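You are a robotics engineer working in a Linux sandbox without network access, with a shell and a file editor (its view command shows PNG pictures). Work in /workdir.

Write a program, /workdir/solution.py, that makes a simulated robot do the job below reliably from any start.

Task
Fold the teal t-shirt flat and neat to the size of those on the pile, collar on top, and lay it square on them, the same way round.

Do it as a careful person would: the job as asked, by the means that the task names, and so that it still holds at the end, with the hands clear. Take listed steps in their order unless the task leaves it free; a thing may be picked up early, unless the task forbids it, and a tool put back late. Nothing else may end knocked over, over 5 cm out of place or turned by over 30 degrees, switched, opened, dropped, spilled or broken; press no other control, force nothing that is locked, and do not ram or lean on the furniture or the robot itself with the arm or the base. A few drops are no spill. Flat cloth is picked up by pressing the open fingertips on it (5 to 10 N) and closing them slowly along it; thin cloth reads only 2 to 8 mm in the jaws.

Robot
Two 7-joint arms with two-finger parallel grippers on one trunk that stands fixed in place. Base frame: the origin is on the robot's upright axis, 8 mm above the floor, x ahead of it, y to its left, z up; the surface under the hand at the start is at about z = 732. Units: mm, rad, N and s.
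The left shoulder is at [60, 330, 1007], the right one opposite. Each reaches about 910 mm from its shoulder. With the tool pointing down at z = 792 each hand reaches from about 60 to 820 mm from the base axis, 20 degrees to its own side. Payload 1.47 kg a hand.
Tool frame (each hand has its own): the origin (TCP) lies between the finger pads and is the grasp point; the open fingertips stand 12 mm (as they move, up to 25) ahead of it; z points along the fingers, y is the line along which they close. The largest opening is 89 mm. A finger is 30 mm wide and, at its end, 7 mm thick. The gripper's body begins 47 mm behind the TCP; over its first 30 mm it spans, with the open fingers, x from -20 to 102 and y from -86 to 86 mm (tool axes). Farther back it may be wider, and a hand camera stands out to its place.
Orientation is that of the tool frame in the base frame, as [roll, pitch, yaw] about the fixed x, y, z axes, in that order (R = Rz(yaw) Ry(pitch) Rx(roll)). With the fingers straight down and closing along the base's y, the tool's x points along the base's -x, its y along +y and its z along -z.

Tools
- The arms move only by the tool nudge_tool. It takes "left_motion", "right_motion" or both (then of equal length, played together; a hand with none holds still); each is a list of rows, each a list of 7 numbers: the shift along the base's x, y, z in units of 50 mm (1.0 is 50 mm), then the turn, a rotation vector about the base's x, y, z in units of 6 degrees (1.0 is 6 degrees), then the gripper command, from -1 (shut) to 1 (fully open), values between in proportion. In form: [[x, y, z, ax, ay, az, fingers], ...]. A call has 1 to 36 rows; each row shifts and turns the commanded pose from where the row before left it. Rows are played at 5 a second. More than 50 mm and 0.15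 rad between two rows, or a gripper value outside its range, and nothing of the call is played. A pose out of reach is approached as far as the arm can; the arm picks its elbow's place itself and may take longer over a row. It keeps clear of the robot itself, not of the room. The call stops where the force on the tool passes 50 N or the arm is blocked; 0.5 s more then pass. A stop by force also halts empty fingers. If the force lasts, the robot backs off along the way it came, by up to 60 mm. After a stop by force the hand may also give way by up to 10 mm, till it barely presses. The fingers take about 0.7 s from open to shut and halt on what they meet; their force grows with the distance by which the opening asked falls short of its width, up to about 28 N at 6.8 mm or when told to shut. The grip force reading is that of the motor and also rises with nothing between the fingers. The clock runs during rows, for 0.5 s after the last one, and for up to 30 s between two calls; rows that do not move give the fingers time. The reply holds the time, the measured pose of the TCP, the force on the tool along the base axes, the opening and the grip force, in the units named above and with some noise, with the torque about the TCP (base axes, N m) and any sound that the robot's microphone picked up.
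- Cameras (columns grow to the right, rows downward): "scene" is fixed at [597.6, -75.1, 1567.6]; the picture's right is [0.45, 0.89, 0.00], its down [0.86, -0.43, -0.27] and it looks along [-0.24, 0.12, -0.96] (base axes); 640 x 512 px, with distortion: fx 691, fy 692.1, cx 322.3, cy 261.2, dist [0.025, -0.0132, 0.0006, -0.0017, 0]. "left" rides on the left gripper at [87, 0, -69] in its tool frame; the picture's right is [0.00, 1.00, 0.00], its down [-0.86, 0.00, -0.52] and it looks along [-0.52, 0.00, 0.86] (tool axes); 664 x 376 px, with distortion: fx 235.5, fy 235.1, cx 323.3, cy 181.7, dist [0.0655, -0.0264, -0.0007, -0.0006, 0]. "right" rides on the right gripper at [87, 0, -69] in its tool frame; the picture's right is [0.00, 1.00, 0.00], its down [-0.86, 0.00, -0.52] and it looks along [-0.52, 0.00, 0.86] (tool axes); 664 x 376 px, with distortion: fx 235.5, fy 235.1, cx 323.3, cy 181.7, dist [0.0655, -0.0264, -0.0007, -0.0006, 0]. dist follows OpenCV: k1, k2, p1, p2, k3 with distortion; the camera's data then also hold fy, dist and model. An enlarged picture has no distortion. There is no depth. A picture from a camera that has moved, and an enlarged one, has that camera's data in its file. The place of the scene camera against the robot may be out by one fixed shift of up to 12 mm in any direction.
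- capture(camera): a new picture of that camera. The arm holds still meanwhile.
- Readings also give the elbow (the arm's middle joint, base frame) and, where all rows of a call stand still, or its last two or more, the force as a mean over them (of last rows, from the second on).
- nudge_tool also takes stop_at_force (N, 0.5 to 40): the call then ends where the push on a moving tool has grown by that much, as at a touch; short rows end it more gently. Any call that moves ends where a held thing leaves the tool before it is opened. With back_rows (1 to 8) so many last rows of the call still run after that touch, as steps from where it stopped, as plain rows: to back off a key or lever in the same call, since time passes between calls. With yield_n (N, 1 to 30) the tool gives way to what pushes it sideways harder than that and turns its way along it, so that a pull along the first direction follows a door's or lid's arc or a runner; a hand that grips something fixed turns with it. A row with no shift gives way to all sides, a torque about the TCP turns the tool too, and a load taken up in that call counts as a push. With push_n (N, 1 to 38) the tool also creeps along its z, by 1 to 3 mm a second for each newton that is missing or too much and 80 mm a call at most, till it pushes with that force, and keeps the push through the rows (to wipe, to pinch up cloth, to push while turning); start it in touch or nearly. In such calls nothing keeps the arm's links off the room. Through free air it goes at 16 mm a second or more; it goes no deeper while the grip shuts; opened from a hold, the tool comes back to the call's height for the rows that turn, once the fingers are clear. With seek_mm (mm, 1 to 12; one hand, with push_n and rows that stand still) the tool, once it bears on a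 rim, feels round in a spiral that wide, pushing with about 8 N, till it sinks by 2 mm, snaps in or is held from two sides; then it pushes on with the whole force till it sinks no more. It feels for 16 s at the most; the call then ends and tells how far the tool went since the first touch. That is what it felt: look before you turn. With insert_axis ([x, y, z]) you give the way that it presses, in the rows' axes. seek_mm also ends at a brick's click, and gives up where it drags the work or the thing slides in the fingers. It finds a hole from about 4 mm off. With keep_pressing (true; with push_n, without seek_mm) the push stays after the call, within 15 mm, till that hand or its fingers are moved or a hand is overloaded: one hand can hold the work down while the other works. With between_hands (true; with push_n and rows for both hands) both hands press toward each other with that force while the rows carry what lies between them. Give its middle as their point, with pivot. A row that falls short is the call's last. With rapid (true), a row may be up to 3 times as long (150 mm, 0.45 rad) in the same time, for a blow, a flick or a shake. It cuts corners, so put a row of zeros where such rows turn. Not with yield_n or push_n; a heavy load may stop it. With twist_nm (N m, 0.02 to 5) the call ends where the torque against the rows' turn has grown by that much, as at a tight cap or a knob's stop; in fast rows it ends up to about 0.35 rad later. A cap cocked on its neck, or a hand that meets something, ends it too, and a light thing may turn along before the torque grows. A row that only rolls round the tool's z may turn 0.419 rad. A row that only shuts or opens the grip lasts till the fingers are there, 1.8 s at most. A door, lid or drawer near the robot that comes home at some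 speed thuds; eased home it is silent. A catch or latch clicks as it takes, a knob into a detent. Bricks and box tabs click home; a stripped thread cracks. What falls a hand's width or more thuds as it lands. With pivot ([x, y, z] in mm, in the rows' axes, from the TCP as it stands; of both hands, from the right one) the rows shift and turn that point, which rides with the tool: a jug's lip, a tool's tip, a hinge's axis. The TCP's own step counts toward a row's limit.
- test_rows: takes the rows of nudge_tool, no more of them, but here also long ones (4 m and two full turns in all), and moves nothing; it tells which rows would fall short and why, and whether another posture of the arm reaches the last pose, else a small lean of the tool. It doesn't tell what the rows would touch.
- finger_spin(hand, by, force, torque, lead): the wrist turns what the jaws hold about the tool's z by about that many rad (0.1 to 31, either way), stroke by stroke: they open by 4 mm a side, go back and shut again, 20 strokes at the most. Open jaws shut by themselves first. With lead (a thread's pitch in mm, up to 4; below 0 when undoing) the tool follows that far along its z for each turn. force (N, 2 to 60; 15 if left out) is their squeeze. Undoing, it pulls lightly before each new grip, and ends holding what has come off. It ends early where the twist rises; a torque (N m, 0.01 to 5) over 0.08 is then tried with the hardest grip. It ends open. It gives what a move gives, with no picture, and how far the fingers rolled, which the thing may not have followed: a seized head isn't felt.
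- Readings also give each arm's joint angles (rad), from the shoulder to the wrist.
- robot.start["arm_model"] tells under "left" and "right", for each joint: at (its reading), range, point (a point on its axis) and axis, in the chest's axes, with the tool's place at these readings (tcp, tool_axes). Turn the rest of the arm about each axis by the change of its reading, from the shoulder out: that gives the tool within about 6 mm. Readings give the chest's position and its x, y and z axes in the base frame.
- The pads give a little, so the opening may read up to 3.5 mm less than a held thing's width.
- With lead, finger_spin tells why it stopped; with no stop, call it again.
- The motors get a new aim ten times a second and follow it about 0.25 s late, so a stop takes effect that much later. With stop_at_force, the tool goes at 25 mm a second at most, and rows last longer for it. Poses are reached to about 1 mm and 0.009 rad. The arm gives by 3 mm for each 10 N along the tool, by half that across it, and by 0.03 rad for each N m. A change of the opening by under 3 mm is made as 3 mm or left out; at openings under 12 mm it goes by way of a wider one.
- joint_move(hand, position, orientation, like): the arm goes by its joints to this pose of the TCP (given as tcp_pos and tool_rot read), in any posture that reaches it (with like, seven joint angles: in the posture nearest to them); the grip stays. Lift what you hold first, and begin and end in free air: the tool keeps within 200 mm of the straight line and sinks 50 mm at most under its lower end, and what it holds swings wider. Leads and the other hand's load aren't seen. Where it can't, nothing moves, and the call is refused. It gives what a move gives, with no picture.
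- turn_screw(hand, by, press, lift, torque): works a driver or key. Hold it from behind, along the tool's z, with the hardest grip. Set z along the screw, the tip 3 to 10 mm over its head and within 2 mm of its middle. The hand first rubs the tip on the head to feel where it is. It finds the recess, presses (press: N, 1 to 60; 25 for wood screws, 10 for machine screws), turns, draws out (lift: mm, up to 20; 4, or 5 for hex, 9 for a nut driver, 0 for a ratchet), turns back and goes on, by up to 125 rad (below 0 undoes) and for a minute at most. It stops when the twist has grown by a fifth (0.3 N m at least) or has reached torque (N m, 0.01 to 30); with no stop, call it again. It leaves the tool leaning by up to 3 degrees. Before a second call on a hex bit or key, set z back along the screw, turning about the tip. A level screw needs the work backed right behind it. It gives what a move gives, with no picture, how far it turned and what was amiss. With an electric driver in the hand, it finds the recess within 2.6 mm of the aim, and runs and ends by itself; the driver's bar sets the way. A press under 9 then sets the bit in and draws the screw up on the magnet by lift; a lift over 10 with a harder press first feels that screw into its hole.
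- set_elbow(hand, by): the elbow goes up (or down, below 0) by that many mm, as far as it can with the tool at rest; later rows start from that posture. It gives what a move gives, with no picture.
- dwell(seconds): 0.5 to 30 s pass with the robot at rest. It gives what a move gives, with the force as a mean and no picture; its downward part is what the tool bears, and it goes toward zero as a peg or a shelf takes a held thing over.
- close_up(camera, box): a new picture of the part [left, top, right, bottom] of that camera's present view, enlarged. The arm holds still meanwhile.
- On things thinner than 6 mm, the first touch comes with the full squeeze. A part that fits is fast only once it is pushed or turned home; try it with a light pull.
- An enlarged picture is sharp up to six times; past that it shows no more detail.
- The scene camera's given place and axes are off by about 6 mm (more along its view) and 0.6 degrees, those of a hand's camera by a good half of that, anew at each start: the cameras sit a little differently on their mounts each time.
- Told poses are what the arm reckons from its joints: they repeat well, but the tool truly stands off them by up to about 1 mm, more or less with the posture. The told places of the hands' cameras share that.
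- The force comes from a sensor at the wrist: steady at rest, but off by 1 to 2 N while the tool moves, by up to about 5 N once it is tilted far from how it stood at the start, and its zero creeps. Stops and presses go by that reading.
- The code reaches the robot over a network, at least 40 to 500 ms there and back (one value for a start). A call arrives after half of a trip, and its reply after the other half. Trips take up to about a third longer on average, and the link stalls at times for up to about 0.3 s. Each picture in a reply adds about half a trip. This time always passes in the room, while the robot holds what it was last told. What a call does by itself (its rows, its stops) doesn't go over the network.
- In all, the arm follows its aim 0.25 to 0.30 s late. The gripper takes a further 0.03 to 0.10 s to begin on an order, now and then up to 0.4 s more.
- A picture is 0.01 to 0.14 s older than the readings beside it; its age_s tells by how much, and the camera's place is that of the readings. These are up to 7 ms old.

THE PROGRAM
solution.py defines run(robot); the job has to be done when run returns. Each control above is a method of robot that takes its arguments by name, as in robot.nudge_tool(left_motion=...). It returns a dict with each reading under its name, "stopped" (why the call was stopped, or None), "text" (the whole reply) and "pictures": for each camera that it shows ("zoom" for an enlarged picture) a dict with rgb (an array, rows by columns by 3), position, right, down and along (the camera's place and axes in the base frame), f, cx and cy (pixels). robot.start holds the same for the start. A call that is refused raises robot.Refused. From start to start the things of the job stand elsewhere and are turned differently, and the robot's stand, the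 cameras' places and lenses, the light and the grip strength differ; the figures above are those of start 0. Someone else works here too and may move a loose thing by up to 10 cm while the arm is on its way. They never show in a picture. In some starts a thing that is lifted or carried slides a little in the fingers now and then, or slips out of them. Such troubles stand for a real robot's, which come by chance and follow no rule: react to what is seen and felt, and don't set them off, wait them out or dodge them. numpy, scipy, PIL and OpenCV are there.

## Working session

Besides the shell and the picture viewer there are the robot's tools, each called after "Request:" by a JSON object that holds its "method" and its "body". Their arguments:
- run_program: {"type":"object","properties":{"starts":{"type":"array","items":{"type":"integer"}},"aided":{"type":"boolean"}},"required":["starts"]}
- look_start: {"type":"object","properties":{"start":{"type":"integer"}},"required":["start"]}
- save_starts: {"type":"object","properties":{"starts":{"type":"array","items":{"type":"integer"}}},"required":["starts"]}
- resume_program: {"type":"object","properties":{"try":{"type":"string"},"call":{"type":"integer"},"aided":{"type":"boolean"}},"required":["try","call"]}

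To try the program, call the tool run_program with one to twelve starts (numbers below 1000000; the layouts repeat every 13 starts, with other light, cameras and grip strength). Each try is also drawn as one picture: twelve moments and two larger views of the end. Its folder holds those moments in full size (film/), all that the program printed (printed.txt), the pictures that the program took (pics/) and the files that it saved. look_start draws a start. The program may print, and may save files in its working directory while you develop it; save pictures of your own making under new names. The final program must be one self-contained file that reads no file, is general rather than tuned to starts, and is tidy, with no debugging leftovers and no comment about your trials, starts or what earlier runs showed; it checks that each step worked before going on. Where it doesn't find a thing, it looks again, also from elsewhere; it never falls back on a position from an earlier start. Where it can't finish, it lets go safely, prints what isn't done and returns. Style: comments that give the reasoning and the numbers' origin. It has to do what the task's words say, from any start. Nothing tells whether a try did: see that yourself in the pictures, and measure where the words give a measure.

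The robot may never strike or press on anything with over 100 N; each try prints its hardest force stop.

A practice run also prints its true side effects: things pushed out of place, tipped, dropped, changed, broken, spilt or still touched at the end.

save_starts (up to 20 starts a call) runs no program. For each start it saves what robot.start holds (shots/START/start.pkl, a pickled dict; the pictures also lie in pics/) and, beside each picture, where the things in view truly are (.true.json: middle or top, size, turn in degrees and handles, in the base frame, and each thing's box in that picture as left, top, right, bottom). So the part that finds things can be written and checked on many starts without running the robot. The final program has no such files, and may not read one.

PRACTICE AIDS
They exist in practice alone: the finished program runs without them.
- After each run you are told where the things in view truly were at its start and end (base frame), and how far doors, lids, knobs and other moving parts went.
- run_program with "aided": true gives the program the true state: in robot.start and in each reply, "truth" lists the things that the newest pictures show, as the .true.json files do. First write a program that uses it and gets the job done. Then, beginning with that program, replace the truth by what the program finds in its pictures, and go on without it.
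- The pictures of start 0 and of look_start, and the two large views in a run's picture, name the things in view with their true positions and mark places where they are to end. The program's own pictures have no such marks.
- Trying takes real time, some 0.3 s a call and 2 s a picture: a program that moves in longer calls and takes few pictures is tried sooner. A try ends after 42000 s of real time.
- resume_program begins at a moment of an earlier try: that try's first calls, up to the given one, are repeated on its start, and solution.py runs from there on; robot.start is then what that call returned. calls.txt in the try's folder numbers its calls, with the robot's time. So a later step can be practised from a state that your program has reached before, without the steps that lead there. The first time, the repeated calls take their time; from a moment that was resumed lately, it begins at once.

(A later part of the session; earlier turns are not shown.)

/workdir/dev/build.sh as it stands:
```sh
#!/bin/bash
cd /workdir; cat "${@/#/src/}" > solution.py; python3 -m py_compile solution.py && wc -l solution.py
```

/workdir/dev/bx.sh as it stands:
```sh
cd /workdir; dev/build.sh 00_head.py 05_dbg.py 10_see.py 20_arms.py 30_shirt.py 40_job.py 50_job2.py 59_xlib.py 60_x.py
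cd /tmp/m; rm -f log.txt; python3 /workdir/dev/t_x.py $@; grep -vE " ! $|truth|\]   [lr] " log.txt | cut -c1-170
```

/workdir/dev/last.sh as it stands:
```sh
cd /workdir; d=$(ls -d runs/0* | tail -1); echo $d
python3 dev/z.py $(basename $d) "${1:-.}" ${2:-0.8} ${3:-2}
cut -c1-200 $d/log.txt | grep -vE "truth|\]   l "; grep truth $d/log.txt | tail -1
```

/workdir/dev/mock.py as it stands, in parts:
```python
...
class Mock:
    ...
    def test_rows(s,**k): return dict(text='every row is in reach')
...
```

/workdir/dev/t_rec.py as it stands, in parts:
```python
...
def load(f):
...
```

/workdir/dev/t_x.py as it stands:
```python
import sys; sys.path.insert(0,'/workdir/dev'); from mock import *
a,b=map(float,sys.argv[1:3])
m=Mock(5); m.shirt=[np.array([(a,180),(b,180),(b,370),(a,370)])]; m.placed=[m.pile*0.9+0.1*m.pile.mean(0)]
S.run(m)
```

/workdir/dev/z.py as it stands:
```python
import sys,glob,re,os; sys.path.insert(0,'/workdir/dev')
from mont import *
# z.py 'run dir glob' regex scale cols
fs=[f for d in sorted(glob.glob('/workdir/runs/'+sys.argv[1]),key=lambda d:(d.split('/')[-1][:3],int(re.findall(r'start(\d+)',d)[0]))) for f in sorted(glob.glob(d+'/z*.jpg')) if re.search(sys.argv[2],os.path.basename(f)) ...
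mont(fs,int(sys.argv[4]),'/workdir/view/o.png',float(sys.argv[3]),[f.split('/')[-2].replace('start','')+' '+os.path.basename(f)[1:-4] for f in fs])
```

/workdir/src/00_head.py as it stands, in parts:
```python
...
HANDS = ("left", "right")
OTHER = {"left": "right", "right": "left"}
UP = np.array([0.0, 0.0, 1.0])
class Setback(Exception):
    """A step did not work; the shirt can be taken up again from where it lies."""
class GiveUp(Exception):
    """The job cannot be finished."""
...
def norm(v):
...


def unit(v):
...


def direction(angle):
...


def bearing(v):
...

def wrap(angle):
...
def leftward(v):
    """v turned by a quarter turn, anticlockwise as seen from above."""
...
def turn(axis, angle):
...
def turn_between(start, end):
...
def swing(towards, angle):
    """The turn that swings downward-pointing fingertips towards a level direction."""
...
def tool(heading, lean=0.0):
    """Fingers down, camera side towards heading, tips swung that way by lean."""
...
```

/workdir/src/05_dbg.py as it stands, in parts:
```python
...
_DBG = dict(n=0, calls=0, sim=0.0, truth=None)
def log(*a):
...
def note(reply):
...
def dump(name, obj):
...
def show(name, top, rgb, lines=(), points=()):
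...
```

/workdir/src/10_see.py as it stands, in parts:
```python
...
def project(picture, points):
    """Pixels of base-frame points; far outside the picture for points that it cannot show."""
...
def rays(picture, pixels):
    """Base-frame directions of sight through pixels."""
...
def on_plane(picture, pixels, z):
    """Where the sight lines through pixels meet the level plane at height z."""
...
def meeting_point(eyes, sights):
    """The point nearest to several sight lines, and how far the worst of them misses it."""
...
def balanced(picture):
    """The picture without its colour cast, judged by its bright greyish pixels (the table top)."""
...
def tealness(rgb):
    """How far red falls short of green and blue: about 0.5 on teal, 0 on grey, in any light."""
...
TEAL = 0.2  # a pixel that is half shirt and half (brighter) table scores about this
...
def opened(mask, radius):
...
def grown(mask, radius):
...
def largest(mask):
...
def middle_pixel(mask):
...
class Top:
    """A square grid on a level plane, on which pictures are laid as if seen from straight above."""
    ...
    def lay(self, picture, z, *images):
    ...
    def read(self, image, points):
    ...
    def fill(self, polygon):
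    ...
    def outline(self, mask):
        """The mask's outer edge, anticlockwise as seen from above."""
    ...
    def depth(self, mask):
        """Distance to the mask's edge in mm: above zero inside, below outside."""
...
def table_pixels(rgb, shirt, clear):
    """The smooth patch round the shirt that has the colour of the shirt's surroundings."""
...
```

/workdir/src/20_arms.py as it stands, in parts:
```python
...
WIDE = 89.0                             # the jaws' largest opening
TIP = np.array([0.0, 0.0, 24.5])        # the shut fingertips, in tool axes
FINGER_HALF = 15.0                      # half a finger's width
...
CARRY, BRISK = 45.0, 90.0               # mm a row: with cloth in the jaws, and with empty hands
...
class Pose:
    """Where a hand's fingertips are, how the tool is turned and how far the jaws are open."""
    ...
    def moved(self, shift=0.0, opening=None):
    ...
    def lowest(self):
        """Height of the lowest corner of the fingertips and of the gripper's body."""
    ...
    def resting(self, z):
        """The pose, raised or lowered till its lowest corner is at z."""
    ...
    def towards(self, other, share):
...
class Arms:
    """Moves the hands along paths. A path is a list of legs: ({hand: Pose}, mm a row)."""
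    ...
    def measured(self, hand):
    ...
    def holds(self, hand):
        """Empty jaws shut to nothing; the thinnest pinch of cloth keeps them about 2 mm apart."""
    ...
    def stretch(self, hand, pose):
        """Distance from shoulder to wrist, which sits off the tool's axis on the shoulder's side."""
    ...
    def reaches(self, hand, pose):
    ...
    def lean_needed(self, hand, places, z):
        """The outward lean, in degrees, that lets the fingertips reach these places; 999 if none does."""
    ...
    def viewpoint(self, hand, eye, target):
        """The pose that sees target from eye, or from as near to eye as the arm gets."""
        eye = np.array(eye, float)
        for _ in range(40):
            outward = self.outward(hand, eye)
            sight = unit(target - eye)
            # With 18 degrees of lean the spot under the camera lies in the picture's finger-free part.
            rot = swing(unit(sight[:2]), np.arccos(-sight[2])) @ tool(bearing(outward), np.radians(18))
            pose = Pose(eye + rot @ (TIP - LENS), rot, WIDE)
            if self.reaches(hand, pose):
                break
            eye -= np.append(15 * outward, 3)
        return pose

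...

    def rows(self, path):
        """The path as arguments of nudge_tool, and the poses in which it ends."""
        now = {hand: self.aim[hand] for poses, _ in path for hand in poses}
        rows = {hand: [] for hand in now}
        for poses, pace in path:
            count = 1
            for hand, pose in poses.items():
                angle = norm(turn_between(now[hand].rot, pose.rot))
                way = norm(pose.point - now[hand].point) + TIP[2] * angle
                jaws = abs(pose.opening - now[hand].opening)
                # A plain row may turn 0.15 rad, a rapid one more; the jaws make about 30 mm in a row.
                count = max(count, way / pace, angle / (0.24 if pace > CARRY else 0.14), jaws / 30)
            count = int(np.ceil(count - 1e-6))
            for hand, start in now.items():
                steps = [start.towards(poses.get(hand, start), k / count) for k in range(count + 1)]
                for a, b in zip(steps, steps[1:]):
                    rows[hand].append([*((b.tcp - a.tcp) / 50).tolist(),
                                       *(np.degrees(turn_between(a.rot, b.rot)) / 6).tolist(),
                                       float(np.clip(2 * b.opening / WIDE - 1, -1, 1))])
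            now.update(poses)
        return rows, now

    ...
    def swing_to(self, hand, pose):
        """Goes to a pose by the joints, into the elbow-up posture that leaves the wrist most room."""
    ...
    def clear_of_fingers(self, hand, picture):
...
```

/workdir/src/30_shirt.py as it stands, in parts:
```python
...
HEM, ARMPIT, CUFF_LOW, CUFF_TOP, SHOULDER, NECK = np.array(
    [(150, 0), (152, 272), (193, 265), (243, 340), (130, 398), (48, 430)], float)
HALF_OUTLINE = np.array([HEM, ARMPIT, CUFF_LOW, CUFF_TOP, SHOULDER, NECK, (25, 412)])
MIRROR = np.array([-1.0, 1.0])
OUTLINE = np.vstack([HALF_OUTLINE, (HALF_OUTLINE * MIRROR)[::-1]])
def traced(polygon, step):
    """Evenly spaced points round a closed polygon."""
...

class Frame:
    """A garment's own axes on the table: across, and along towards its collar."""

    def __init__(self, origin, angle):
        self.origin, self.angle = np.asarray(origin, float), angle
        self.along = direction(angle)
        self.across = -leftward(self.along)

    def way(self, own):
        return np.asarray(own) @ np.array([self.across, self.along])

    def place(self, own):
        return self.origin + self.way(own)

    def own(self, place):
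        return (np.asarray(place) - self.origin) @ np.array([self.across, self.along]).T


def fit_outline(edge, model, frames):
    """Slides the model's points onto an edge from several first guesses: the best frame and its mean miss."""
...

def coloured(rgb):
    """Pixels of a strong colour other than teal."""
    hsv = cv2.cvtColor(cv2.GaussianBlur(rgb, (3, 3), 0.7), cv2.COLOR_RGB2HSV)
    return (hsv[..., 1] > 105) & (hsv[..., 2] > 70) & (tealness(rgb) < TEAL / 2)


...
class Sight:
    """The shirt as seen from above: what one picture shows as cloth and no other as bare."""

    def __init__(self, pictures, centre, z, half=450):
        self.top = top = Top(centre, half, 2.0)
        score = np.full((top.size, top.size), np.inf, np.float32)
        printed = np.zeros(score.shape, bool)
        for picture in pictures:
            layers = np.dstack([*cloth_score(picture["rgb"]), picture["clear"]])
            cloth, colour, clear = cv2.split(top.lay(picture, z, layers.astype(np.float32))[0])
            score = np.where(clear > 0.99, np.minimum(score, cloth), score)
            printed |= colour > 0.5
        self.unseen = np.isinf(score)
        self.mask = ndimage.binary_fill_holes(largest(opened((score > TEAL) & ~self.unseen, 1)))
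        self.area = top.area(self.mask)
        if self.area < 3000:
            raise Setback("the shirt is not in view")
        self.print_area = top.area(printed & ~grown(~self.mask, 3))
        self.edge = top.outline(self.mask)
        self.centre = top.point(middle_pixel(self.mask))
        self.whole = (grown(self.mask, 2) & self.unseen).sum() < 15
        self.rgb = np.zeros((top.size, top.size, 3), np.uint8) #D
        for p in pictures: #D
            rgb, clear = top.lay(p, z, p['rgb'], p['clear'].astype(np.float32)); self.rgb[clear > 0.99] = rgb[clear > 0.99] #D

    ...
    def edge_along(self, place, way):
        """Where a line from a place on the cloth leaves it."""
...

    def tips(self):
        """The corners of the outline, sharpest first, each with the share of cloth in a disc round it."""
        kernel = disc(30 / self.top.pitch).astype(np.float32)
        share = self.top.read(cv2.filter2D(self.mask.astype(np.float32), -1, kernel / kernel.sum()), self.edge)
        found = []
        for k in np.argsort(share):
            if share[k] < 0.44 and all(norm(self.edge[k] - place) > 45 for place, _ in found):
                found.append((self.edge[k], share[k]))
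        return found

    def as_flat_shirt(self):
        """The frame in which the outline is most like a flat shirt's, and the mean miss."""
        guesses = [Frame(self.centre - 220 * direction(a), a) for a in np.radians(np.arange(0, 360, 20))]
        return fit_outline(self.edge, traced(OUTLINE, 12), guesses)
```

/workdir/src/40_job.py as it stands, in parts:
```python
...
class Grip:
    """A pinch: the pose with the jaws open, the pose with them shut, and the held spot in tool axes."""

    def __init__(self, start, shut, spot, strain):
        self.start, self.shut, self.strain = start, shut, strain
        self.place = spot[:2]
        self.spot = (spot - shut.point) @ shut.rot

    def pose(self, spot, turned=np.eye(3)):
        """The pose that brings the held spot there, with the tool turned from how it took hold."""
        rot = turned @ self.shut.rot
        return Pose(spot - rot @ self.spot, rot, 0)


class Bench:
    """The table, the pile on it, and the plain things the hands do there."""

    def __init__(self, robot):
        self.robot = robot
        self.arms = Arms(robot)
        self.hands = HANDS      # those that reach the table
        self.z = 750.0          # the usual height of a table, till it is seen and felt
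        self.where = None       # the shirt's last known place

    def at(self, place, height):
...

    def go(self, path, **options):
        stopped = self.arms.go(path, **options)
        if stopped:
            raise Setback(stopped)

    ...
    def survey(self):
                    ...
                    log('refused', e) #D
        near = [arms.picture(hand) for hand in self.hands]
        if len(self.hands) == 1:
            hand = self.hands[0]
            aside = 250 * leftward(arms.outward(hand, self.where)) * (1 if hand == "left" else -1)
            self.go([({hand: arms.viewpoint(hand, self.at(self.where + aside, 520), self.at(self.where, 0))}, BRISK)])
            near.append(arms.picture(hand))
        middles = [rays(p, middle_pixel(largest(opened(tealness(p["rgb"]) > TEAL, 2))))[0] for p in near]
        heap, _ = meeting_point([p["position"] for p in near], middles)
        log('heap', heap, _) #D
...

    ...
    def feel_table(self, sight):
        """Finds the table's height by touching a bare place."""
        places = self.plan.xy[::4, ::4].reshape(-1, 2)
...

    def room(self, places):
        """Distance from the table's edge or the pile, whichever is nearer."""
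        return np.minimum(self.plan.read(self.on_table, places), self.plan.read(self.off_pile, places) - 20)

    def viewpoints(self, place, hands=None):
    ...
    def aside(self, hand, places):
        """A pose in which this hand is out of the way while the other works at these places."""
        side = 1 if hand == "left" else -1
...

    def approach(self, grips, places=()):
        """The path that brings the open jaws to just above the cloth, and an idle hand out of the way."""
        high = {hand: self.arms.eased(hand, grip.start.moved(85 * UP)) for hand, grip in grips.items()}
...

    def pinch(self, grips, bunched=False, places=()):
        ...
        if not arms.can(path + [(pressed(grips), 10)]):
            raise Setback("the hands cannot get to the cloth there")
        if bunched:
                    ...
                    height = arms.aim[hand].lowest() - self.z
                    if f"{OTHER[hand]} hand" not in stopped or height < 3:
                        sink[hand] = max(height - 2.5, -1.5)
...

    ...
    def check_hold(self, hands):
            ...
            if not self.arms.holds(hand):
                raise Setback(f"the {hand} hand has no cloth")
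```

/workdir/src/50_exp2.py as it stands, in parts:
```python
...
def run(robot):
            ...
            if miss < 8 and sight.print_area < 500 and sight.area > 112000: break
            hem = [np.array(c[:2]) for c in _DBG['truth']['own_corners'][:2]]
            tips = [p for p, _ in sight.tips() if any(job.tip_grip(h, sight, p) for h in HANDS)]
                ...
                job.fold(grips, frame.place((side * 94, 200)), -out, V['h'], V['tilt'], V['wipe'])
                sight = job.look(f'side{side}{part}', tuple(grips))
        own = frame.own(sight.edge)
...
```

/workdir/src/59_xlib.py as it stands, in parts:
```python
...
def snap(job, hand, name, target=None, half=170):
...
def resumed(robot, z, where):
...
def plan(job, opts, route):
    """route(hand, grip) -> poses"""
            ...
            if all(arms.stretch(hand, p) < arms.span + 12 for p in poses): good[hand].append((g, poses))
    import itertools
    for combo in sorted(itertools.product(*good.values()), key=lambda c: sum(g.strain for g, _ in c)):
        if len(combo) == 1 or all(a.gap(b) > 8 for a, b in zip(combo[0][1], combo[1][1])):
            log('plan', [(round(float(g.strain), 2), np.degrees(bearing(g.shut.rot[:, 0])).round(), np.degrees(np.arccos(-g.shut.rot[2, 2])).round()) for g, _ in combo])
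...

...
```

```bash
cd /workdir && python3 - <<'E'
s=open('src/30_shirt.py').read()
s=s.replace("[(150, 0), (152, 272), (193, 265), (243, 340), (130, 398), (48, 430)]","[(152, 0), (153, 272), (193, 265), (243, 340), (140, 388), (50, 427)]")
s=s.replace("SHOULDER, NECK, (25, 412)])","SHOULDER, NECK, (16, 410)])")
s=s.replace('''class Frame:''','''TRACE = traced(OUTLINE, 8)
COLLAR_TRACE = TRACE[TRACE[:, 1] >= SHOULDER[1]]
BODY_TRACE = np.vstack([COLLAR_TRACE, TRACE[TRACE[:, 1] < 220]])  # the sleeves lie too variously to count


class Frame:''')
s=s[:s.index("    def as_flat_shirt")]+'''    def as_flat_shirt(self):
        """The frame in which the outline is most like a flat shirt's body, and the mean miss."""
        guesses = [Frame(self.centre - 220 * direction(a), a) for a in np.radians(np.arange(0, 360, 20))]
        return fit_outline(self.edge, BODY_TRACE, guesses)

    def hem(self):
        """The two corners that look most like a hem's, and how unlike they are (mm)."""
        corners = [place for place, _ in self.tips()]
        found = [(np.inf, None)]
        for a, b in itertools.permutations(corners, 2):
            width = norm(a - b)
            own = Frame((a + b) / 2, bearing(leftward(b - a))).own(self.edge)
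            if not 200 < width < 335 or own[:, 1].max() < 250:
                continue
            between = own[(np.abs(own[:, 0]) < width / 2 - 20) & (own[:, 1] < 100), 1]
            sides = np.array([np.percentile(own[np.abs(own[:, 1] - v) < 3, 0], (0, 100)) for v in (50, 100, 150)])
            # A hem is straight, and the sides run off from it parallel and about square.
            unlike = (np.abs(between).max(initial=0) + np.abs(np.diff(sides) - 2 * HEM[0]).mean() / 2
                      + np.ptp(np.diff(sides)) / 2 + np.abs(sides.mean(1)).max() / 3 + abs(width - 2 * HEM[0]) / 6)
            found.append((unlike, (a, b)))
        return min(found, key=lambda option: option[0])[::-1]


'''
open('src/30_shirt.py','w').write(s)
s=open('src/00_head.py').read(); open('src/00_head.py','w').write("import itertools\n\n"+s)
E
bash dev/bx.sh 290 503 >/dev/null; python3 - <<'E'
import sys; sys.path.insert(0,'/workdir/dev'); from t_rec import *
ims=[];lab=[]
for f in sorted(glob.glob('runs/00[56]_start*/s*.pkl')):
    try: s=load(f)
    except Exception as e: print(f,repr(e)); continue
    if s.area<60000: continue
    t=s.d['truth']; h=np.array(t['own_corners'])[:2,:2]; n=np.array(t['neck'][:2])
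    t0=time.time(); fr,m=s.as_flat_shirt(); cf,cm=S.fit_outline(s.edge,S.COLLAR_TRACE,[fr]); c,u=s.hem(); dt=time.time()-t0
    he=min(max(S.norm(h-np.array(c))),max(S.norm(h-np.array(c)[::-1]))) if c else -1
    ne=S.norm(cf.place((0,410))-n)
    lab.append((m,cm,ne,u,he,s.area/1000,s.name))
print('by body miss: miss collar neckerr'); print('; '.join(f'{l[0]:.0f} {l[1]:.1f} {l[2]:.0f} a{l[5]:.0f}' for l in sorted(lab)))
print('hem where no collar'); print('; '.join(f'{l[6][2:]} u{l[3]:.0f} e{l[4]:.0f} a{l[5]:.0f}' for l in sorted(lab,key=lambda l:l[3]) if l[2]>30)); print(dt)
E
```

```text
runs/005_start0/s02.pkl KeyError('print_area')
runs/005_start0/s04.pkl KeyError('print_area')
runs/005_start0/s05.pkl KeyError('print_area')
runs/005_start0/s06.pkl KeyError('print_area')
runs/005_start0/s07.pkl KeyError('print_area')
runs/005_start1/s02.pkl KeyError('print_area')
runs/005_start1/s04.pkl KeyError('print_area')
runs/005_start1/s05.pkl KeyError('print_area')
runs/005_start1/s06.pkl KeyError('print_area')
runs/005_start1/s07.pkl KeyError('print_area')
runs/005_start10/s02.pkl KeyError('print_area')
runs/005_start10/s03.pkl KeyError('print_area')
runs/005_start10/s04.pkl KeyError('print_area')
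runs/005_start10/s05.pkl KeyError('print_area')
runs/005_start10/s06.pkl KeyError('print_area')
runs/005_start11/s02.pkl KeyError('print_area')
runs/005_start11/s04.pkl KeyError('print_area')
runs/005_start11/s05.pkl KeyError('print_area')
runs/005_start13/s02.pkl KeyError('print_area')
runs/005_start13/s03.pkl KeyError('print_area')
runs/005_start13/s04.pkl KeyError('print_area')
runs/005_start13/s05.pkl KeyError('print_area')
runs/005_start13/s06.pkl KeyError('print_area')
runs/005_start3/s02.pkl KeyError('print_area')
runs/005_start3/s03.pkl KeyError('print_area')
runs/005_start3/s04.pkl KeyError('print_area')
runs/005_start3/s05.pkl KeyError('print_area')
runs/005_start3/s06.pkl KeyError('print_area')
runs/005_start4/s02.pkl KeyError('print_area')
runs/005_start4/s04.pkl KeyError('print_area')
runs/005_start4/s05.pkl KeyError('print_area')
runs/005_start4/s06.pkl KeyError('print_area')
runs/005_start4/s07.pkl KeyError('print_area')
runs/005_start5/s02.pkl KeyError('print_area')
runs/005_start5/s04.pkl KeyError('print_area')
runs/005_start5/s05.pkl KeyError('print_area')
runs/005_start5/s06.pkl KeyError('print_area')
runs/005_start6/s02.pkl KeyError('print_area')
runs/005_start6/s04.pkl KeyError('print_area')
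runs/005_start7/s02.pkl KeyError('print_area')
runs/005_start7/s03.pkl KeyError('print_area')
runs/005_start7/s04.pkl KeyError('print_area')
runs/005_start7/s05.pkl KeyError('print_area')
runs/005_start7/s06.pkl KeyError('print_area')
runs/005_start8/s02.pkl KeyError('print_area')
runs/005_start8/s04.pkl KeyError('print_area')
runs/005_start9/s02.pkl KeyError('print_area')
runs/005_start9/s03.pkl KeyError('print_area')
runs/005_start9/s04.pkl KeyError('print_area')
runs/005_start9/s05.pkl KeyError('print_area')
runs/005_start9/s06.pkl KeyError('print_area')
by body miss: miss collar neckerr
2 1.1 4 a134; 3 1.8 6 a128; 3 2.6 13 a132; 4 2.0 10 a133; 4 3.5 12 a126; 4 2.5 11 a131; 5 5.0 14 a124; 5 3.6 9 a127; 5 3.8 10 a131; 5 6.4 16 a128; 5 3.7 9 a126; 5 2.8 11 a130; 5 1.9 11 a132; 6 5.5 16 a128; 6 4.6 11 a126; 6 4.7 12 a134; 7 3.4 11 a129; 7 4.3 16 a129; 7 6.0 19 a121; 7 7.0 16 a123; 8 3.9 12 a123; 8 6.5 16 a131; 8 7.3 17 a123; 8 4.5 9 a126; 8 3.7 15 a127; 8 3.8 12 a123; 8 4.6 14 a122; 8 2.3 10 a127; 8 3.7 14 a121; 8 7.5 26 a119; 9 4.3 10 a121; 9 10.9 20 a119; 9 2.4 11 a124; 10 5.9 19 a123; 10 6.8 21 a116; 10 6.2 410 a117; 11 7.4 408 a114; 11 6.5 416 a111; 11 5.8 404 a117; 11 8.8 136 a96; 11 2.8 10 a117; 11 7.9 52 a111; 11 4.8 407 a117; 12 3.4 14 a119; 12 8.4 393 a116; 12 5.1 15 a120; 12 6.3 427 a116; 12 6.4 390 a111; 12 7.3 67 a105; 13 4.5 14 a119; 13 5.8 14 a115; 13 7.3 399 a112; 13 6.4 80 a115; 13 4.8 392 a99; 14 5.1 93 a114; 14 7.2 395 a110; 14 7.4 57 a103; 14 9.4 52 a102; 14 5.4 177 a96; 14 7.8 162 a94; 14 6.8 72 a116; 14 6.4 68 a97; 15 7.3 80 a98; 15 8.0 77 a96; 15 8.6 65 a96; 15 8.6 53 a97; 16 6.3 172 a85; 16 12.4 317 a108; 16 7.5 72 a95; 16 14.0 388 a112; 16 8.6 155 a84; 17 7.2 4 a88; 17 8.5 164 a86; 18 7.2 5 a87; 18 10.0 159 a97; 18 4.1 122 a88; 18 8.4 126 a92; 18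 9.5 49 a82; 18 5.1 349 a92; 19 7.6 93 a84; 19 7.5 180 a76; 19 6.1 250 a64; 19 10.5 174 a93; 20 13.0 122 a73; 21 14.8 147 a74; 21 7.8 106 a72; 21 6.6 84 a65
hem where no collar
6_0 r6 u13 e10 a96; 6_5 r3 u14 e12 a85; 6_4 r4 u23 e31 a96; 6_13 r2 u26 e6 a97; 6_10 r4 u35 e31 a112; 6_5 side1h u37 e39 a111; 6_5 side1s u38 e32 a114; 6_3 r5 u39 e41 a112; 6_4 r0 u41 e17 a111; 6_1 r0 u41 e15 a98; 6_12 r4 u42 e44 a115; 6_13 r0 u42 e34 a97; 6_12 r0 u43 e10 a97; 6_3 r0 u44 e6 a102; 6_8 r0 u46 e12 a103; 6_9 r0 u47 e10 a105; 6_9 r6 u48 e9 a92; 6_10 r5 u48 e29 a114; 6_5 r0 u49 e23 a96; 6_7 r0 u49 e56 a96; 6_6 r0 u49 e17 a93; 6_0 r0 u50 e33 a95; 6_9 r4 u52 e48 a116; 6_10 r0 u54 e21 a92; 6_7 r2 u55 e380 a117; 6_7 r3 u59 e383 a117; 6_7 r1 u63 e380 a117; 6_10 r6 u64 e32 a116; 6_0 r2 u65 e50 a110; 6_0 r4 u68 e350 a108; 6_12 r5 u71 e278 a111; 6_10 r2 u72 e343 a116; 6_5 r1 u78 e59 a99; 6_5 r2 u81 e311 a84; 6_13 r1 u82 e385 a88; 6_7 r5 u89 e256 a73; 6_4 r3 u93 e242 a94; 6_0 r5 u101 e166 a86; 6_7 r6 u103 e32 a64; 6_4 r2 u103 e268 a74; 6_10 r3 u124 e315 a82; 6_3 r6 u147 e128 a84; 6_12 r6 u148 e121 a76; 6_9 r5 u159 e78 a72; 6_0 r3 u191 e41 a65
0.04137539863586426
```

```bash
cd /workdir && cat > src/60_x.py <<'E'
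def run(robot):
    job = resumed(robot, 731.3, (534, -350)); arms = job.arms; job.hands = ('right',)
    pile = Frame((534, -350), np.radians(7))
    arms.swing_to('right', job.viewpoints(job.where)['right'])
    for k, (own, h) in enumerate((((0, 0), 330), ((0, 260), 210), ((260, 40), 200), ((-240, 40), 230))):
        arms.go([({'right': arms.viewpoint('right', job.at(pile.place(own), h), job.at(pile.origin, 30))}, BRISK)])
        snap(job, 'right', f'pile{k}', job.at(pile.origin, 30), 135)
        arms.go([(job.viewpoints(job.where), BRISK)])
    log(_DBG['pile'])
E
dev/build.sh 00_head.py 05_dbg.py 10_see.py 20_arms.py 30_shirt.py 40_job.py 50_job2.py 59_xlib.py 60_x.py
```

```text
1056 solution.py
```

Request:
{"method": "run_program", "body": {"starts": [5], "aided": true}}

```text
start 5: the program ran to its end; ended at 18 s after 17 calls; force stops 0; side effects: none; picture: runs/014_start5/film.png
truly, at the start (base frame, mm): teal t-shirt middle [573.0, -106.0, 757.0], its own corners (two of the hem, then the upper outer ends) [[589.0, -116.0, 732.0], [568.0, -53.0, 732.0], [554.0, -13.0, 736.0], [622.0, -192.0, 732.0]], the middle of its top edge [597.0, 6.0, 733.0], 24% lying open; folded orange t-shirt middle [534.0, -350.0, 762.0], turned -83.0 degrees; folded white t-shirt middle [545.0, -343.0, 741.0], turned -85.0 degrees
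truly, at the end (base frame, mm): teal t-shirt middle [573.0, -106.0, 757.0], its own corners (two of the hem, then the upper outer ends) [[589.0, -116.0, 732.0], [568.0, -53.0, 732.0], [554.0, -13.0, 736.0], [622.0, -192.0, 732.0]], the middle of its top edge [597.0, 6.0, 733.0], 24% lying open; folded orange t-shirt middle [534.0, -350.0, 762.0], turned -83.0 degrees; folded white t-shirt middle [545.0, -343.0, 741.0], turned -85.0 degrees
```

```bash
cd /workdir && bash dev/last.sh . 1 2 >/dev/null; tail -1 runs/014_start5/log.txt; ls runs/014_start5/pics/*.png
```

```text
[   18  17.6 c17] {'name': 'folded orange t-shirt', 'centre': [534.0, -350.0, 762.0], 'size': [189.0, 229.0, 21.0], 'yaw': -83.0, 'tilt': 0, 'foot_top_z': [752.0, 773.0]}
runs/014_start5/pics/000_left.png
runs/014_start5/pics/000_right.png
runs/014_start5/pics/000_scene.png
runs/014_start5/pics/003_right.png
runs/014_start5/pics/004_zoom.png
runs/014_start5/pics/008_right.png
runs/014_start5/pics/009_zoom.png
runs/014_start5/pics/013_right.png
runs/014_start5/pics/014_zoom.png
runs/014_start5/pics/018_right.png
runs/014_start5/pics/019_zoom.png
```

View /workdir/view/o.png

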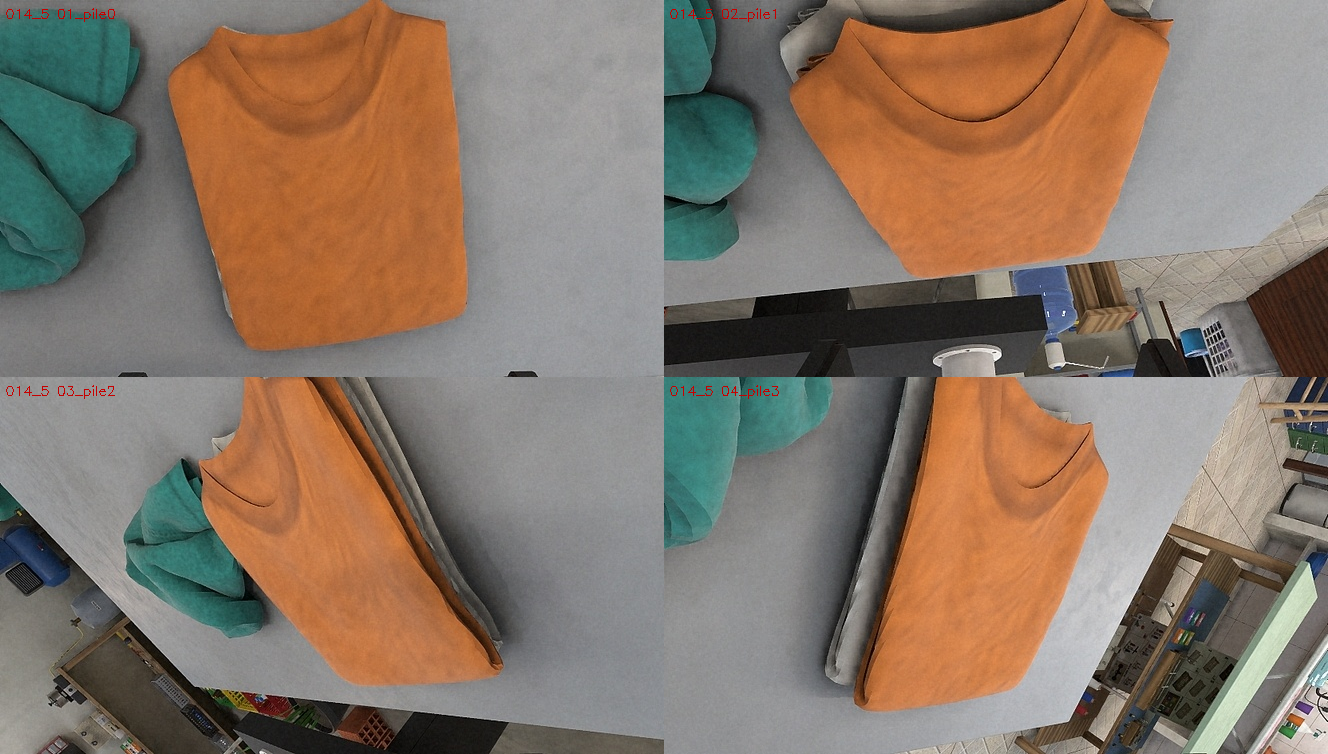

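```bash
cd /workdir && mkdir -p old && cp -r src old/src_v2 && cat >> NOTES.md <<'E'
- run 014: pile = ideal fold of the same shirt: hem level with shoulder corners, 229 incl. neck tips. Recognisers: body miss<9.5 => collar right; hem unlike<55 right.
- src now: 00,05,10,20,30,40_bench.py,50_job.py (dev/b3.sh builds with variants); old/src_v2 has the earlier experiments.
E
rm src/50_exp1.py src/50_exp2.py src/50_job2.py src/60_x_drag.py; git mv 2>/dev/null; mv src/40_job.py src/40_bench.py
python3 - <<'E'
s=open('src/20_arms.py').read()
s=s.replace("With 18 degrees of lean","With 24 degrees of lean").replace("tool(bearing(outward), np.radians(18))","tool(bearing(outward), np.radians(24))")
old=s[s.index("    def rows(self, path):"):s.index("    def go(self, path")]
new='''    @staticmethod
    def row(a, b):
        return [*((b.tcp - a.tcp) / 50).tolist(), *(np.degrees(turn_between(a.rot, b.rot)) / 6).tolist(),
                float(np.clip(2 * b.opening / WIDE - 1, -1, 1))]

    def rows(self, path, whole=False):
        """The path as rows for each hand (with whole, one row a leg), and the poses in which it ends."""
        now = {hand: self.aim[hand] for poses, _ in path for hand in poses}
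        rows = {hand: [] for hand in now}
        for poses, pace in path:
            count = 1
            for hand, pose in poses.items():
                angle = norm(turn_between(now[hand].rot, pose.rot))
                way = norm(pose.point - now[hand].point) + TIP[2] * angle
                jaws = abs(pose.opening - now[hand].opening)
                # A plain row may turn 0.15 rad, a rapid one more; the jaws make about 30 mm in a row.
                count = max(count, way / pace, angle / (0.24 if pace > CARRY else 0.14), jaws / 30)
            count = 1 if whole else int(np.ceil(count - 1e-6))
            for hand, start in now.items():
                steps = [start.towards(poses.get(hand, start), k / count) for k in range(count + 1)]
                rows[hand] += [self.row(a, b) for a, b in zip(steps, steps[1:])]
            now.update(poses)
        return rows, now

    def hands_clear(self, path):
        now = dict(self.aim)
        for poses, _ in path:
            for share in (0.33, 0.66, 1):
                left, right = (now[hand].towards(poses.get(hand, now[hand]), share) for hand in HANDS)
                if left.gap(right) < 8:
                    return False
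            now.update(poses)
        return True

    def can(self, path):
        """Whether the robot finds the whole path in reach and clear of itself."""
        rows, _ = self.rows(path[:36], whole=True)
        try:
            text = self.robot.test_rows(**{hand + "_motion": rows[hand] for hand in rows})["text"]
        except self.robot.Refused as refusal:
            text = str(refusal)
        note({}); 'every row' in text or log('test', text) #D
        return "every row is in reach" in text

'''
open('src/20_arms.py','w').write(s.replace(old,new))

s=open('src/30_shirt.py').read()
s=s.replace('''

class Frame:''','''
# A folded shirt like those on the pile, about its middle. The hem lies level with the shoulders' corners.
WIDTH, LENGTH = 188.0, 229.0
CORNER = np.array([WIDTH / 2, np.interp(WIDTH / 2, (NECK[0], SHOULDER[0]), (NECK[1], SHOULDER[1]))])
HALF_FOLDED = np.array([(WIDTH / 2, NECK[1] - LENGTH), CORNER, *HALF_OUTLINE[-2:]]) - (0, NECK[1] - LENGTH / 2)
FOLDED = np.vstack([HALF_FOLDED, (HALF_FOLDED * MIRROR)[::-1]])


class Frame:''',1)
s=s.replace('''def coloured(rgb):''','''def fit_folded(edge):
    """The frame of a folded shirt with this outline, and the mean miss."""
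    centre, _, angle = cv2.minAreaRect(edge.astype(np.float32))
    return fit_outline(edge, traced(FOLDED, 5), [Frame(centre, np.radians(angle + 90 * k)) for k in range(4)])


def coloured(rgb):''')
s=s.replace('''    def tips(self):''','''    def reach(self, frame, way, low, high):
        """How far the outline reaches along one of the frame's axes, between two marks on the other."""
        own = frame.own(self.edge)
        other = own @ np.abs(way[::-1])
        return np.max(own[(other >= low) & (other <= high)] @ way, initial=-np.inf)

    def tips(self):''')
open('src/30_shirt.py','w').write(s)
E
cat > src/40_bench.py <<'E'
# ------------------------------------------------------------------ the bench

class Grip:
    """A pinch: the pose with the jaws open, the pose with them shut, and the held spot in tool axes."""

    def __init__(self, start, shut, spot, strain):
        self.start, self.shut, self.strain = start, shut, strain
        self.place, self.z = spot[:2], spot[2]
        self.spot = (spot - shut.point) @ shut.rot

    def pose(self, spot, turned):
        """The pose that brings the held spot there, with the tool turned from how it took hold."""
        rot = turned @ self.shut.rot
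        return Pose(spot - rot @ self.spot, rot, 0)


class Bench:
    """The table, the pile on it, and the plain things the hands do there."""

    def __init__(self, robot):
        self.robot = robot
        self.arms = Arms(robot)
        self.hands = HANDS      # those that reach the table
        self.z = 750.0          # the usual height of a table, till it is seen and felt
        self.where = None       # the shirt's last known place

    def at(self, place, height):
        return np.array([place[0], place[1], self.z + height])

    def go(self, path, **options):
        stopped = self.arms.go(path, **options)
        if stopped:
            raise Setback(stopped)

    # Finding things

    def survey(self):
        arms = self.arms
        pictures = []
        for camera, picture in self.robot.start["pictures"].items():
            clear = (arms.clear_of_fingers(camera, picture) if camera in HANDS
                     else np.ones(picture["rgb"].shape[:2], bool))
            pictures.append(dict(balanced(picture), clear=clear, camera=camera))
        blobs = [largest(opened(tealness(p["rgb"]) > TEAL, 2)) for p in pictures]
        best = int(np.argmax([blob.sum() for blob in blobs]))
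        self.where = on_plane(pictures[best], middle_pixel(blobs[best]), self.z)[0]
        self.hands = tuple(h for h in HANDS if norm(self.where - arms.shoulder[h][:2]) < 1000)
        self.settle(self.viewpoints(self.where))
        near = [arms.picture(hand) for hand in self.hands]
        if len(self.hands) == 1:
            hand = self.hands[0]
            aside = 250 * leftward(arms.outward(hand, self.where)) * (1 if hand == "left" else -1)
            self.go([({hand: arms.viewpoint(hand, self.at(self.where + aside, 520), self.at(self.where, 0))}, BRISK)])
            near.append(arms.picture(hand))
        middles = [rays(p, middle_pixel(largest(opened(tealness(p["rgb"]) > TEAL, 2))))[0] for p in near]
        heap, _ = meeting_point([p["position"] for p in near], middles)
        log('heap', heap, _) #D
        self.where, self.z = heap[:2], heap[2] - 15
        pictures = near + [p for p, blob in zip(pictures, blobs) if p["camera"] in HANDS and blob.sum() > 1500]
        self.map_table(pictures)
        self.feel_table(Sight(near, self.where, self.z))
        self.map_table(pictures)
        self.find_pile()
        self.pile_height = self.feel(self.placer, self.pile.origin, self.pile_height) - self.z
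        self.go([(self.viewpoints(self.where), BRISK)])
        show('table', self.plan, self.plan.lay(near[-1], self.z, near[-1]['rgb'])[0], [self.table_edge, self.pile.place(FOLDED)]) #D

    def settle(self, poses):
        """Takes the arms to these poses in their easiest posture. One may have to wait for the other."""
        waiting = list(poses)
        for hand in 2 * waiting:
            if hand in waiting:
                try:
                    self.arms.swing_to(hand, poses[hand])
                    waiting.remove(hand)
                except self.robot.Refused:
                    continue
        self.go([(poses, BRISK)])

    def map_table(self, pictures):
        self.plan = plan = Top(self.where, 900, 5.0)
        seen = np.zeros((plan.size, plan.size), bool)
        for picture in pictures:
            shirt = largest(opened(tealness(picture["rgb"]) > TEAL, 2))
            patch = grown(table_pixels(picture["rgb"], shirt, picture["clear"]), 3)  # blur ate the rim
            seen |= plan.lay(picture, self.z, patch.astype(np.float32))[0] > 0.5
        self.table_edge = cv2.convexHull(plan.outline(seen).astype(np.float32))[:, 0]
        self.on_table = plan.depth(plan.fill(self.table_edge))
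        self.pile_height = 45.0
        colour = np.zeros_like(seen)
        for picture in pictures[:2]:
            colour |= plan.lay(picture, self.z + 35, coloured(picture["rgb"]).astype(np.float32))[0] > 0.5
        pile = largest(opened(colour & (self.on_table > -30), 4))
        self.pile = Frame(plan.point(middle_pixel(pile)), 0)
        self.off_pile = -plan.depth(pile)
        self.placer = min(self.hands, key=lambda hand: norm(self.pile.origin - self.arms.shoulder[hand][:2]))

    def find_pile(self):
        """Measures the pile from straight above, where its height does not shift its outline."""
        hand = self.placer
        for height in (400, 520, 460, 520):
            self.go([(self.viewpoints(self.pile.origin, hand, height), BRISK)])
            picture = self.arms.picture(hand)
            top = Top(self.pile.origin, 320, 2.0)
            # The outline is that of the top shirt's rounded edges, 8 mm under its top.
            colour, = top.lay(picture, self.z + self.pile_height - 8, coloured(picture["rgb"]).astype(np.float32))
            mask = (colour > 0.5) & (self.plan.read(self.on_table, top.xy) > -30)
            mask &= grown(largest(opened(mask, 12)), 12)
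            if not mask.any():
                continue
            self.pile, miss = fit_folded(top.outline(mask))
            log('pile', self.pile.origin, np.degrees(wrap(self.pile.angle)), miss, np.ptp(self.pile.own(top.outline(mask)), axis=0), _DBG.get('pile')) #D
            self.off_pile = -self.plan.depth(self.plan.fill(self.pile.place(FOLDED)))
            if miss < 5:
                return True
        return False

    def feel(self, hand, place, height):
        """Touches what the pictures put at about this height; returns its true z."""
        above = self.arms.eased(hand, Pose(self.at(place, height + 40), tool(bearing(self.arms.outward(hand, place))), 18))
        high = self.arms.eased(hand, above.moved(100 * UP))
        self.go([({hand: high}, BRISK), ({hand: above}, 30)])
        if not self.arms.go([({hand: above.moved(-100 * UP)}, 3)], stop_at_force=4):
            raise GiveUp("the table is not where the pictures put it")
        z = self.arms.measured(hand).lowest()
        log('felt', self.z + height, z) #D
        self.go([({hand: high}, CARRY)])
        return z

    def feel_table(self, sight):
        """Finds the table's height by touching a bare place."""
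        places = self.plan.xy[::4, ::4].reshape(-1, 2)
        room = np.minimum(self.room(places), cKDTree(sight.top.xy[sight.mask][::7]).query(places)[0])
        hand = self.hands[0]
        cost = (norm(places - self.arms.aim[hand].point[:2]) + 50 * self.arms.lean_needed(hand, places, self.z)
                + 20 * np.maximum(130 - room, 0))
        self.z = self.feel(hand, places[np.argmin(cost)], 0)
        self.arms.floor = self.z + 110  # a wrist's radius, and room for the pile under it

    def room(self, places):
        """Distance from the table's edge or the pile, whichever is nearer."""
        return np.minimum(self.plan.read(self.on_table, places), self.plan.read(self.off_pile, places) - 20)

    def aside(self, hand, places):
        """A pose in which this hand is out of the way while the other works at these places."""
        side = 1 if hand == "left" else -1
        y = side * max(np.max(side * np.asarray(places)[:, 1]) + 350, 330)
        point = self.at((420, y), 400)
        return self.arms.eased(hand, Pose(point, tool(bearing(self.arms.outward(hand, point)), 0.3), WIDE))

    def viewpoints(self, place, only=None, height=520):
        """Poses that look at a place: from both sides, or with only one hand from straight above."""
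        views = {}
        for hand in self.hands:
            alone = only or len(self.hands) == 1
            eye = place + (0 if alone else np.array([-40, 200 if hand == "left" else -200]))
            views[hand] = (self.aside(hand, [place]) if only == OTHER[hand]
                           else self.arms.viewpoint(hand, self.at(eye, height), self.at(place, 0)))
        return views

    def look(self, height=4, only=None):
        """Looks at the shirt, whose edges lie at about this height, till all of it is in view."""
        for _ in range(3):
            views = self.viewpoints(self.where, only)
            if any(self.arms.cramped(hand) for hand in views):
                self.settle(views)
            elif any(norm(self.arms.aim[hand].point - pose.point) > 50 for hand, pose in views.items()):
                self.go([(views, BRISK)])
            pictures = [self.arms.picture(hand) for hand in self.hands if only != OTHER[hand]]
            sight = Sight(pictures, self.where, self.z + height)
            self.where = sight.centre
            if sight.whole:
                break
        record(self, sight, pictures[0], only or self.hands[0], height) #D
        return sight

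    # Taking hold and letting go

    def grips(self, hand, place, across, opening, slack=0.0, sweep=True, height=0.0):
        """The ways to pinch at place, shutting along `across` or up to slack (rad) off it; easiest first.

        With sweep, one finger stays at the place and the other comes to it, moving along `across`.
        Far places need a lean. The tool leans only about its closing line, so that both fingertips
        still meet the table."""
        arms = self.arms
        if (not height and self.plan.read(self.off_pile, place) < 45 or self.plan.read(self.on_table, place) < 5
                or arms.lean_needed(hand, place, self.z + height) > 90):
            return []
        outward = bearing(arms.outward(hand, place))
        found = []
        for flip, off in itertools.product((0, np.pi), np.linspace(-slack, slack, 7 if slack else 1)):
            heading = wrap(bearing(leftward(across)) + flip + off - outward)
            if abs(heading) > 2.3:  # the wrist turns 3.05 rad either way; the rest is kept for carrying
                continue
            for lean in np.radians(np.arange(-18, 49, 6)):
                rot = tool(outward + heading, lean)
                # A leaning finger touches with its rear corner, so that is what goes to the place.
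                ahead = 0.7 * FINGER_HALF * np.clip(lean / 0.35, -1, 1) * direction(outward + heading)
                shut = Pose(self.at(place + ahead, 0), rot, 0).resting(self.z + height)
                travel = sweep * opening / 2 * rot[:, 1] * np.sign(rot[:2, 1] @ across)
                start = shut.moved(-travel, opening).resting(self.z + height)
                if arms.reaches(hand, start):
                    found.append(Grip(start, shut, self.at(place, height), abs(lean) + abs(off) + abs(heading) / 20))
        return sorted(found, key=lambda grip: grip.strain)[:30]

    def edge_grips(self, edge, inward, bite, slack=0.8):
        """For each hand, the ways to take an edge: one finger holds the cloth down, the other turns it up."""
        return {hand: self.grips(hand, edge + bite * inward, inward, bite + 10, slack) for hand in self.hands}

    def held(self, hand, grip, place, height, turned=np.eye(3)):
        """The pose that holds the pinched spot there, leant as reach demands, with the camera off the table."""
        pose = grip.pose(self.at(place, height), turned)
        dip = np.arcsin(-pose.rot[2, 0]) - 0.4
        if dip > 0:
            pose.rot = swing(unit(pose.rot[:2, 0]), dip) @ pose.rot
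        pose = grip.pose(self.at(place, height), self.arms.eased(hand, pose).rot @ grip.shut.rot.T)
        return pose.resting(max(pose.lowest(), self.z + min(height, 12)))

    def choose(self, spots, route):
        """The easiest grips on one or two spots that can follow a route, with the poses along it.

        route(spot's number, grip) gives the (place, height, turn of the tool) to pass."""
        arms = self.arms

        def able(number, hand):
            for grip in spots[number].get(hand, []):
                steps = route(number, grip)
                poses = [self.held(hand, grip, *step) for step in steps]
                if all(arms.stretch(hand, pose) < arms.span + 8 for pose in poses):
                    eased = max(norm(turn_between(step[2] @ grip.shut.rot, pose.rot)) for step, pose in zip(steps, poses))
                    yield grip.strain + 0.7 * eased + (arms.stretch(hand, grip.shut) / 900) ** 2, hand, grip, poses

        choices = [choice for hands in itertools.permutations(self.hands, len(spots))
                   for choice in itertools.product(*(able(*pair) for pair in enumerate(hands)))]
        asked = 0
        for choice in sorted(choices, key=lambda choice: sum(part[0] for part in choice))[:300]:
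            grips = {hand: grip for _, hand, grip, _ in choice}
            poses = [dict(zip(grips, step)) for step in zip(*(part[3] for part in choice))]
            path = self.approach(grips, poses) + [({hand: grip.start for hand, grip in grips.items()}, CARRY)]
            path += [(step, CARRY) for step in poses]
            if arms.hands_clear(path):
                if arms.can(path):
                    log('grips', [(h, round(float(c), 2), int(np.degrees(bearing(g.shut.rot[:, 0]))), int(np.degrees(np.arcsin(g.shut.rot[2, 0])))) for c, h, g, _ in choice]) #D
                    return grips, poses
                asked += 1
                if asked == 12:
                    break
        raise Setback("the hands cannot get to the cloth there")

    def approach(self, grips, poses):
        """The path that brings the open jaws to just above the cloth, and an idle hand out of the way."""
        high = {hand: self.arms.eased(hand, grip.start.moved(90 * UP)) for hand, grip in grips.items()}
        for hand in set(self.hands) - set(grips):
            high[hand] = self.aside(hand, [self.where] + [step[OTHER[hand]].point[:2] for step in poses])
        return [(high, BRISK), ({hand: grip.start.moved(22 * UP) for hand, grip in grips.items()}, 35)]

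    def pinch(self, grips, poses, thick=False):
        """Presses the open fingertips on the cloth and shuts them along it. Thick cloth is felt for."""
        arms = self.arms
        path = self.approach(grips, poses)
        # Flat cloth is pressed with about 7 N when the fingertips are sent to the level of the table top.
        sink = dict.fromkeys(grips, -0.5)

        def pressed(hands):
            return {hand: grips[hand].start.moved(sink[hand] * UP) for hand in hands}

        if thick:
            self.go(path)
            path, feeling = [], list(grips)
            while feeling and (stopped := arms.go([(pressed(feeling), 5)], stop_at_force=5)):
                for hand in list(feeling):
                    height = arms.aim[hand].lowest() - grips[hand].z
                    if f"{OTHER[hand]} hand" not in stopped or height < 3:
                        sink[hand] = max(height - 2.5, -1.5)
                        feeling.remove(hand)
        path.append((pressed(grips), 8))
        for share in (0.25, 0.5, 0.75, 1, 1):
            path.append(({hand: grip.start.towards(grip.shut, share).resting(grip.z + sink[hand])
                          for hand, grip in grips.items()}, 20))
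        self.go(path)
        self.check_hold(grips)

    def check_hold(self, hands):
        for hand in hands:
            if not self.arms.holds(hand):
                raise Setback(f"the {hand} hand has no cloth")

    def release(self, poses, wipe, opening=26, only=None):
        """The legs that open the jaws, stroke the pinched edge flat along wipe, and rise to look."""
        wipe = np.append(wipe, 0)
        ajar = {hand: pose.moved(0.15 * wipe, opening).resting(pose.lowest()) for hand, pose in poses.items()}
        off = {hand: self.arms.eased(hand, pose.moved(0.85 * wipe)).resting(pose.lowest())
               for hand, pose in ajar.items()}
        above = {hand: self.arms.eased(hand, pose.moved(70 * UP)) for hand, pose in off.items()}
        return [(ajar, 25), (off, 15), (above, 36), (self.viewpoints(self.where, only), BRISK)]

    def let_go(self):
        """After a setback: sets down what is still held, on free table, and takes the hands up."""
        arms = self.arms
        now = {hand: arms.aim[hand] for hand in self.hands}
        holding = [hand for hand in now if arms.holds(hand) and now[hand].point[2] > self.z + 130]
        if holding:
            middle = np.mean([now[hand].point[:2] for hand in holding], 0)
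            places = self.plan.xy[::4, ::4].reshape(-1, 2)
            cost = norm(places - middle) + 10 * np.maximum(240 - self.room(places), 0)
            for hand in now:
                cost += 10 * arms.lean_needed(hand, places + now[hand].point[:2] - middle, self.z)
            shift = np.append(places[np.argmin(cost)] - middle, 0)
            over = {hand: arms.eased(hand, pose.moved(shift)) for hand, pose in now.items()}
            arms.go([(over, CARRY), ({hand: arms.eased(hand, over[hand].resting(self.z + 70)) for hand in holding}, 35)])
        ajar = {hand: arms.aim[hand].moved(3 * UP, max(arms.aim[hand].opening, 35)) for hand in now}
        above = {hand: arms.eased(hand, pose.moved(max(self.z + 180 - pose.point[2], 0) * UP)) for hand, pose in ajar.items()}
        arms.go([(ajar, 25), (above, 35)])
        arms.go([(self.viewpoints(self.where), BRISK)])


E
cat > src/50_job.py <<'E'
# -------------------------------------------------------------------- the job

V = dict(u=120, jiggle=0, two=1, hemu=86, top=90, hbite=28, htilt=0.0, hend=16, fbite=26, lift=32, over=18, thick=1) #D
STRAIGHT = np.eye(3)


class Job(Bench):

    # Spreading the shirt out

    def effort(self, *places):
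        """The lean, in degrees, that it takes to get a hand to each of one or two places."""
        return np.min([sum(self.arms.lean_needed(hand, place, self.z) for hand, place in zip(hands, places))
                       for hands in itertools.permutations(self.hands, len(places))], 0)

    def places_to_lay(self, shape, span, depth, sides, later):
        """Where cloth that hangs from both hands can be laid, best first.

        Each frame starts between the hands and runs along the cloth. Seen from the right hand towards
        the left, the cloth lies to the left (side 1) or right (-1). later(place, frame) is the cost of
        what is to be done there next."""
        arms = self.arms
        places = self.plan.xy[::4, ::4].reshape(-1, 2)
        places = places[(self.room(places) > 10) & (self.effort(places) < 90)]
        found = []
        for angle, side in itertools.product(np.radians(np.arange(0, 181, 10)), sides):
            frame = Frame((0, 0), angle + side * np.pi / 2)
            cover = places[:, None] + frame.way(traced(shape, 45))
            cost = 12 * np.cos(angle) ** 4 + 3 * np.maximum(55 - self.plan.read(self.off_pile, cover).min(1), 0)
            cost += np.maximum(35 - self.plan.read(self.on_table, cover).min(1), 0) ** 2 / 25
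            for hand, end in zip(HANDS, (span / 2, -span / 2)):
                end = places + end * direction(angle)
                cost += 0.5 * arms.lean_needed(hand, end, self.z) + np.abs(norm(end - arms.shoulder[hand][:2]) - 520) / 100
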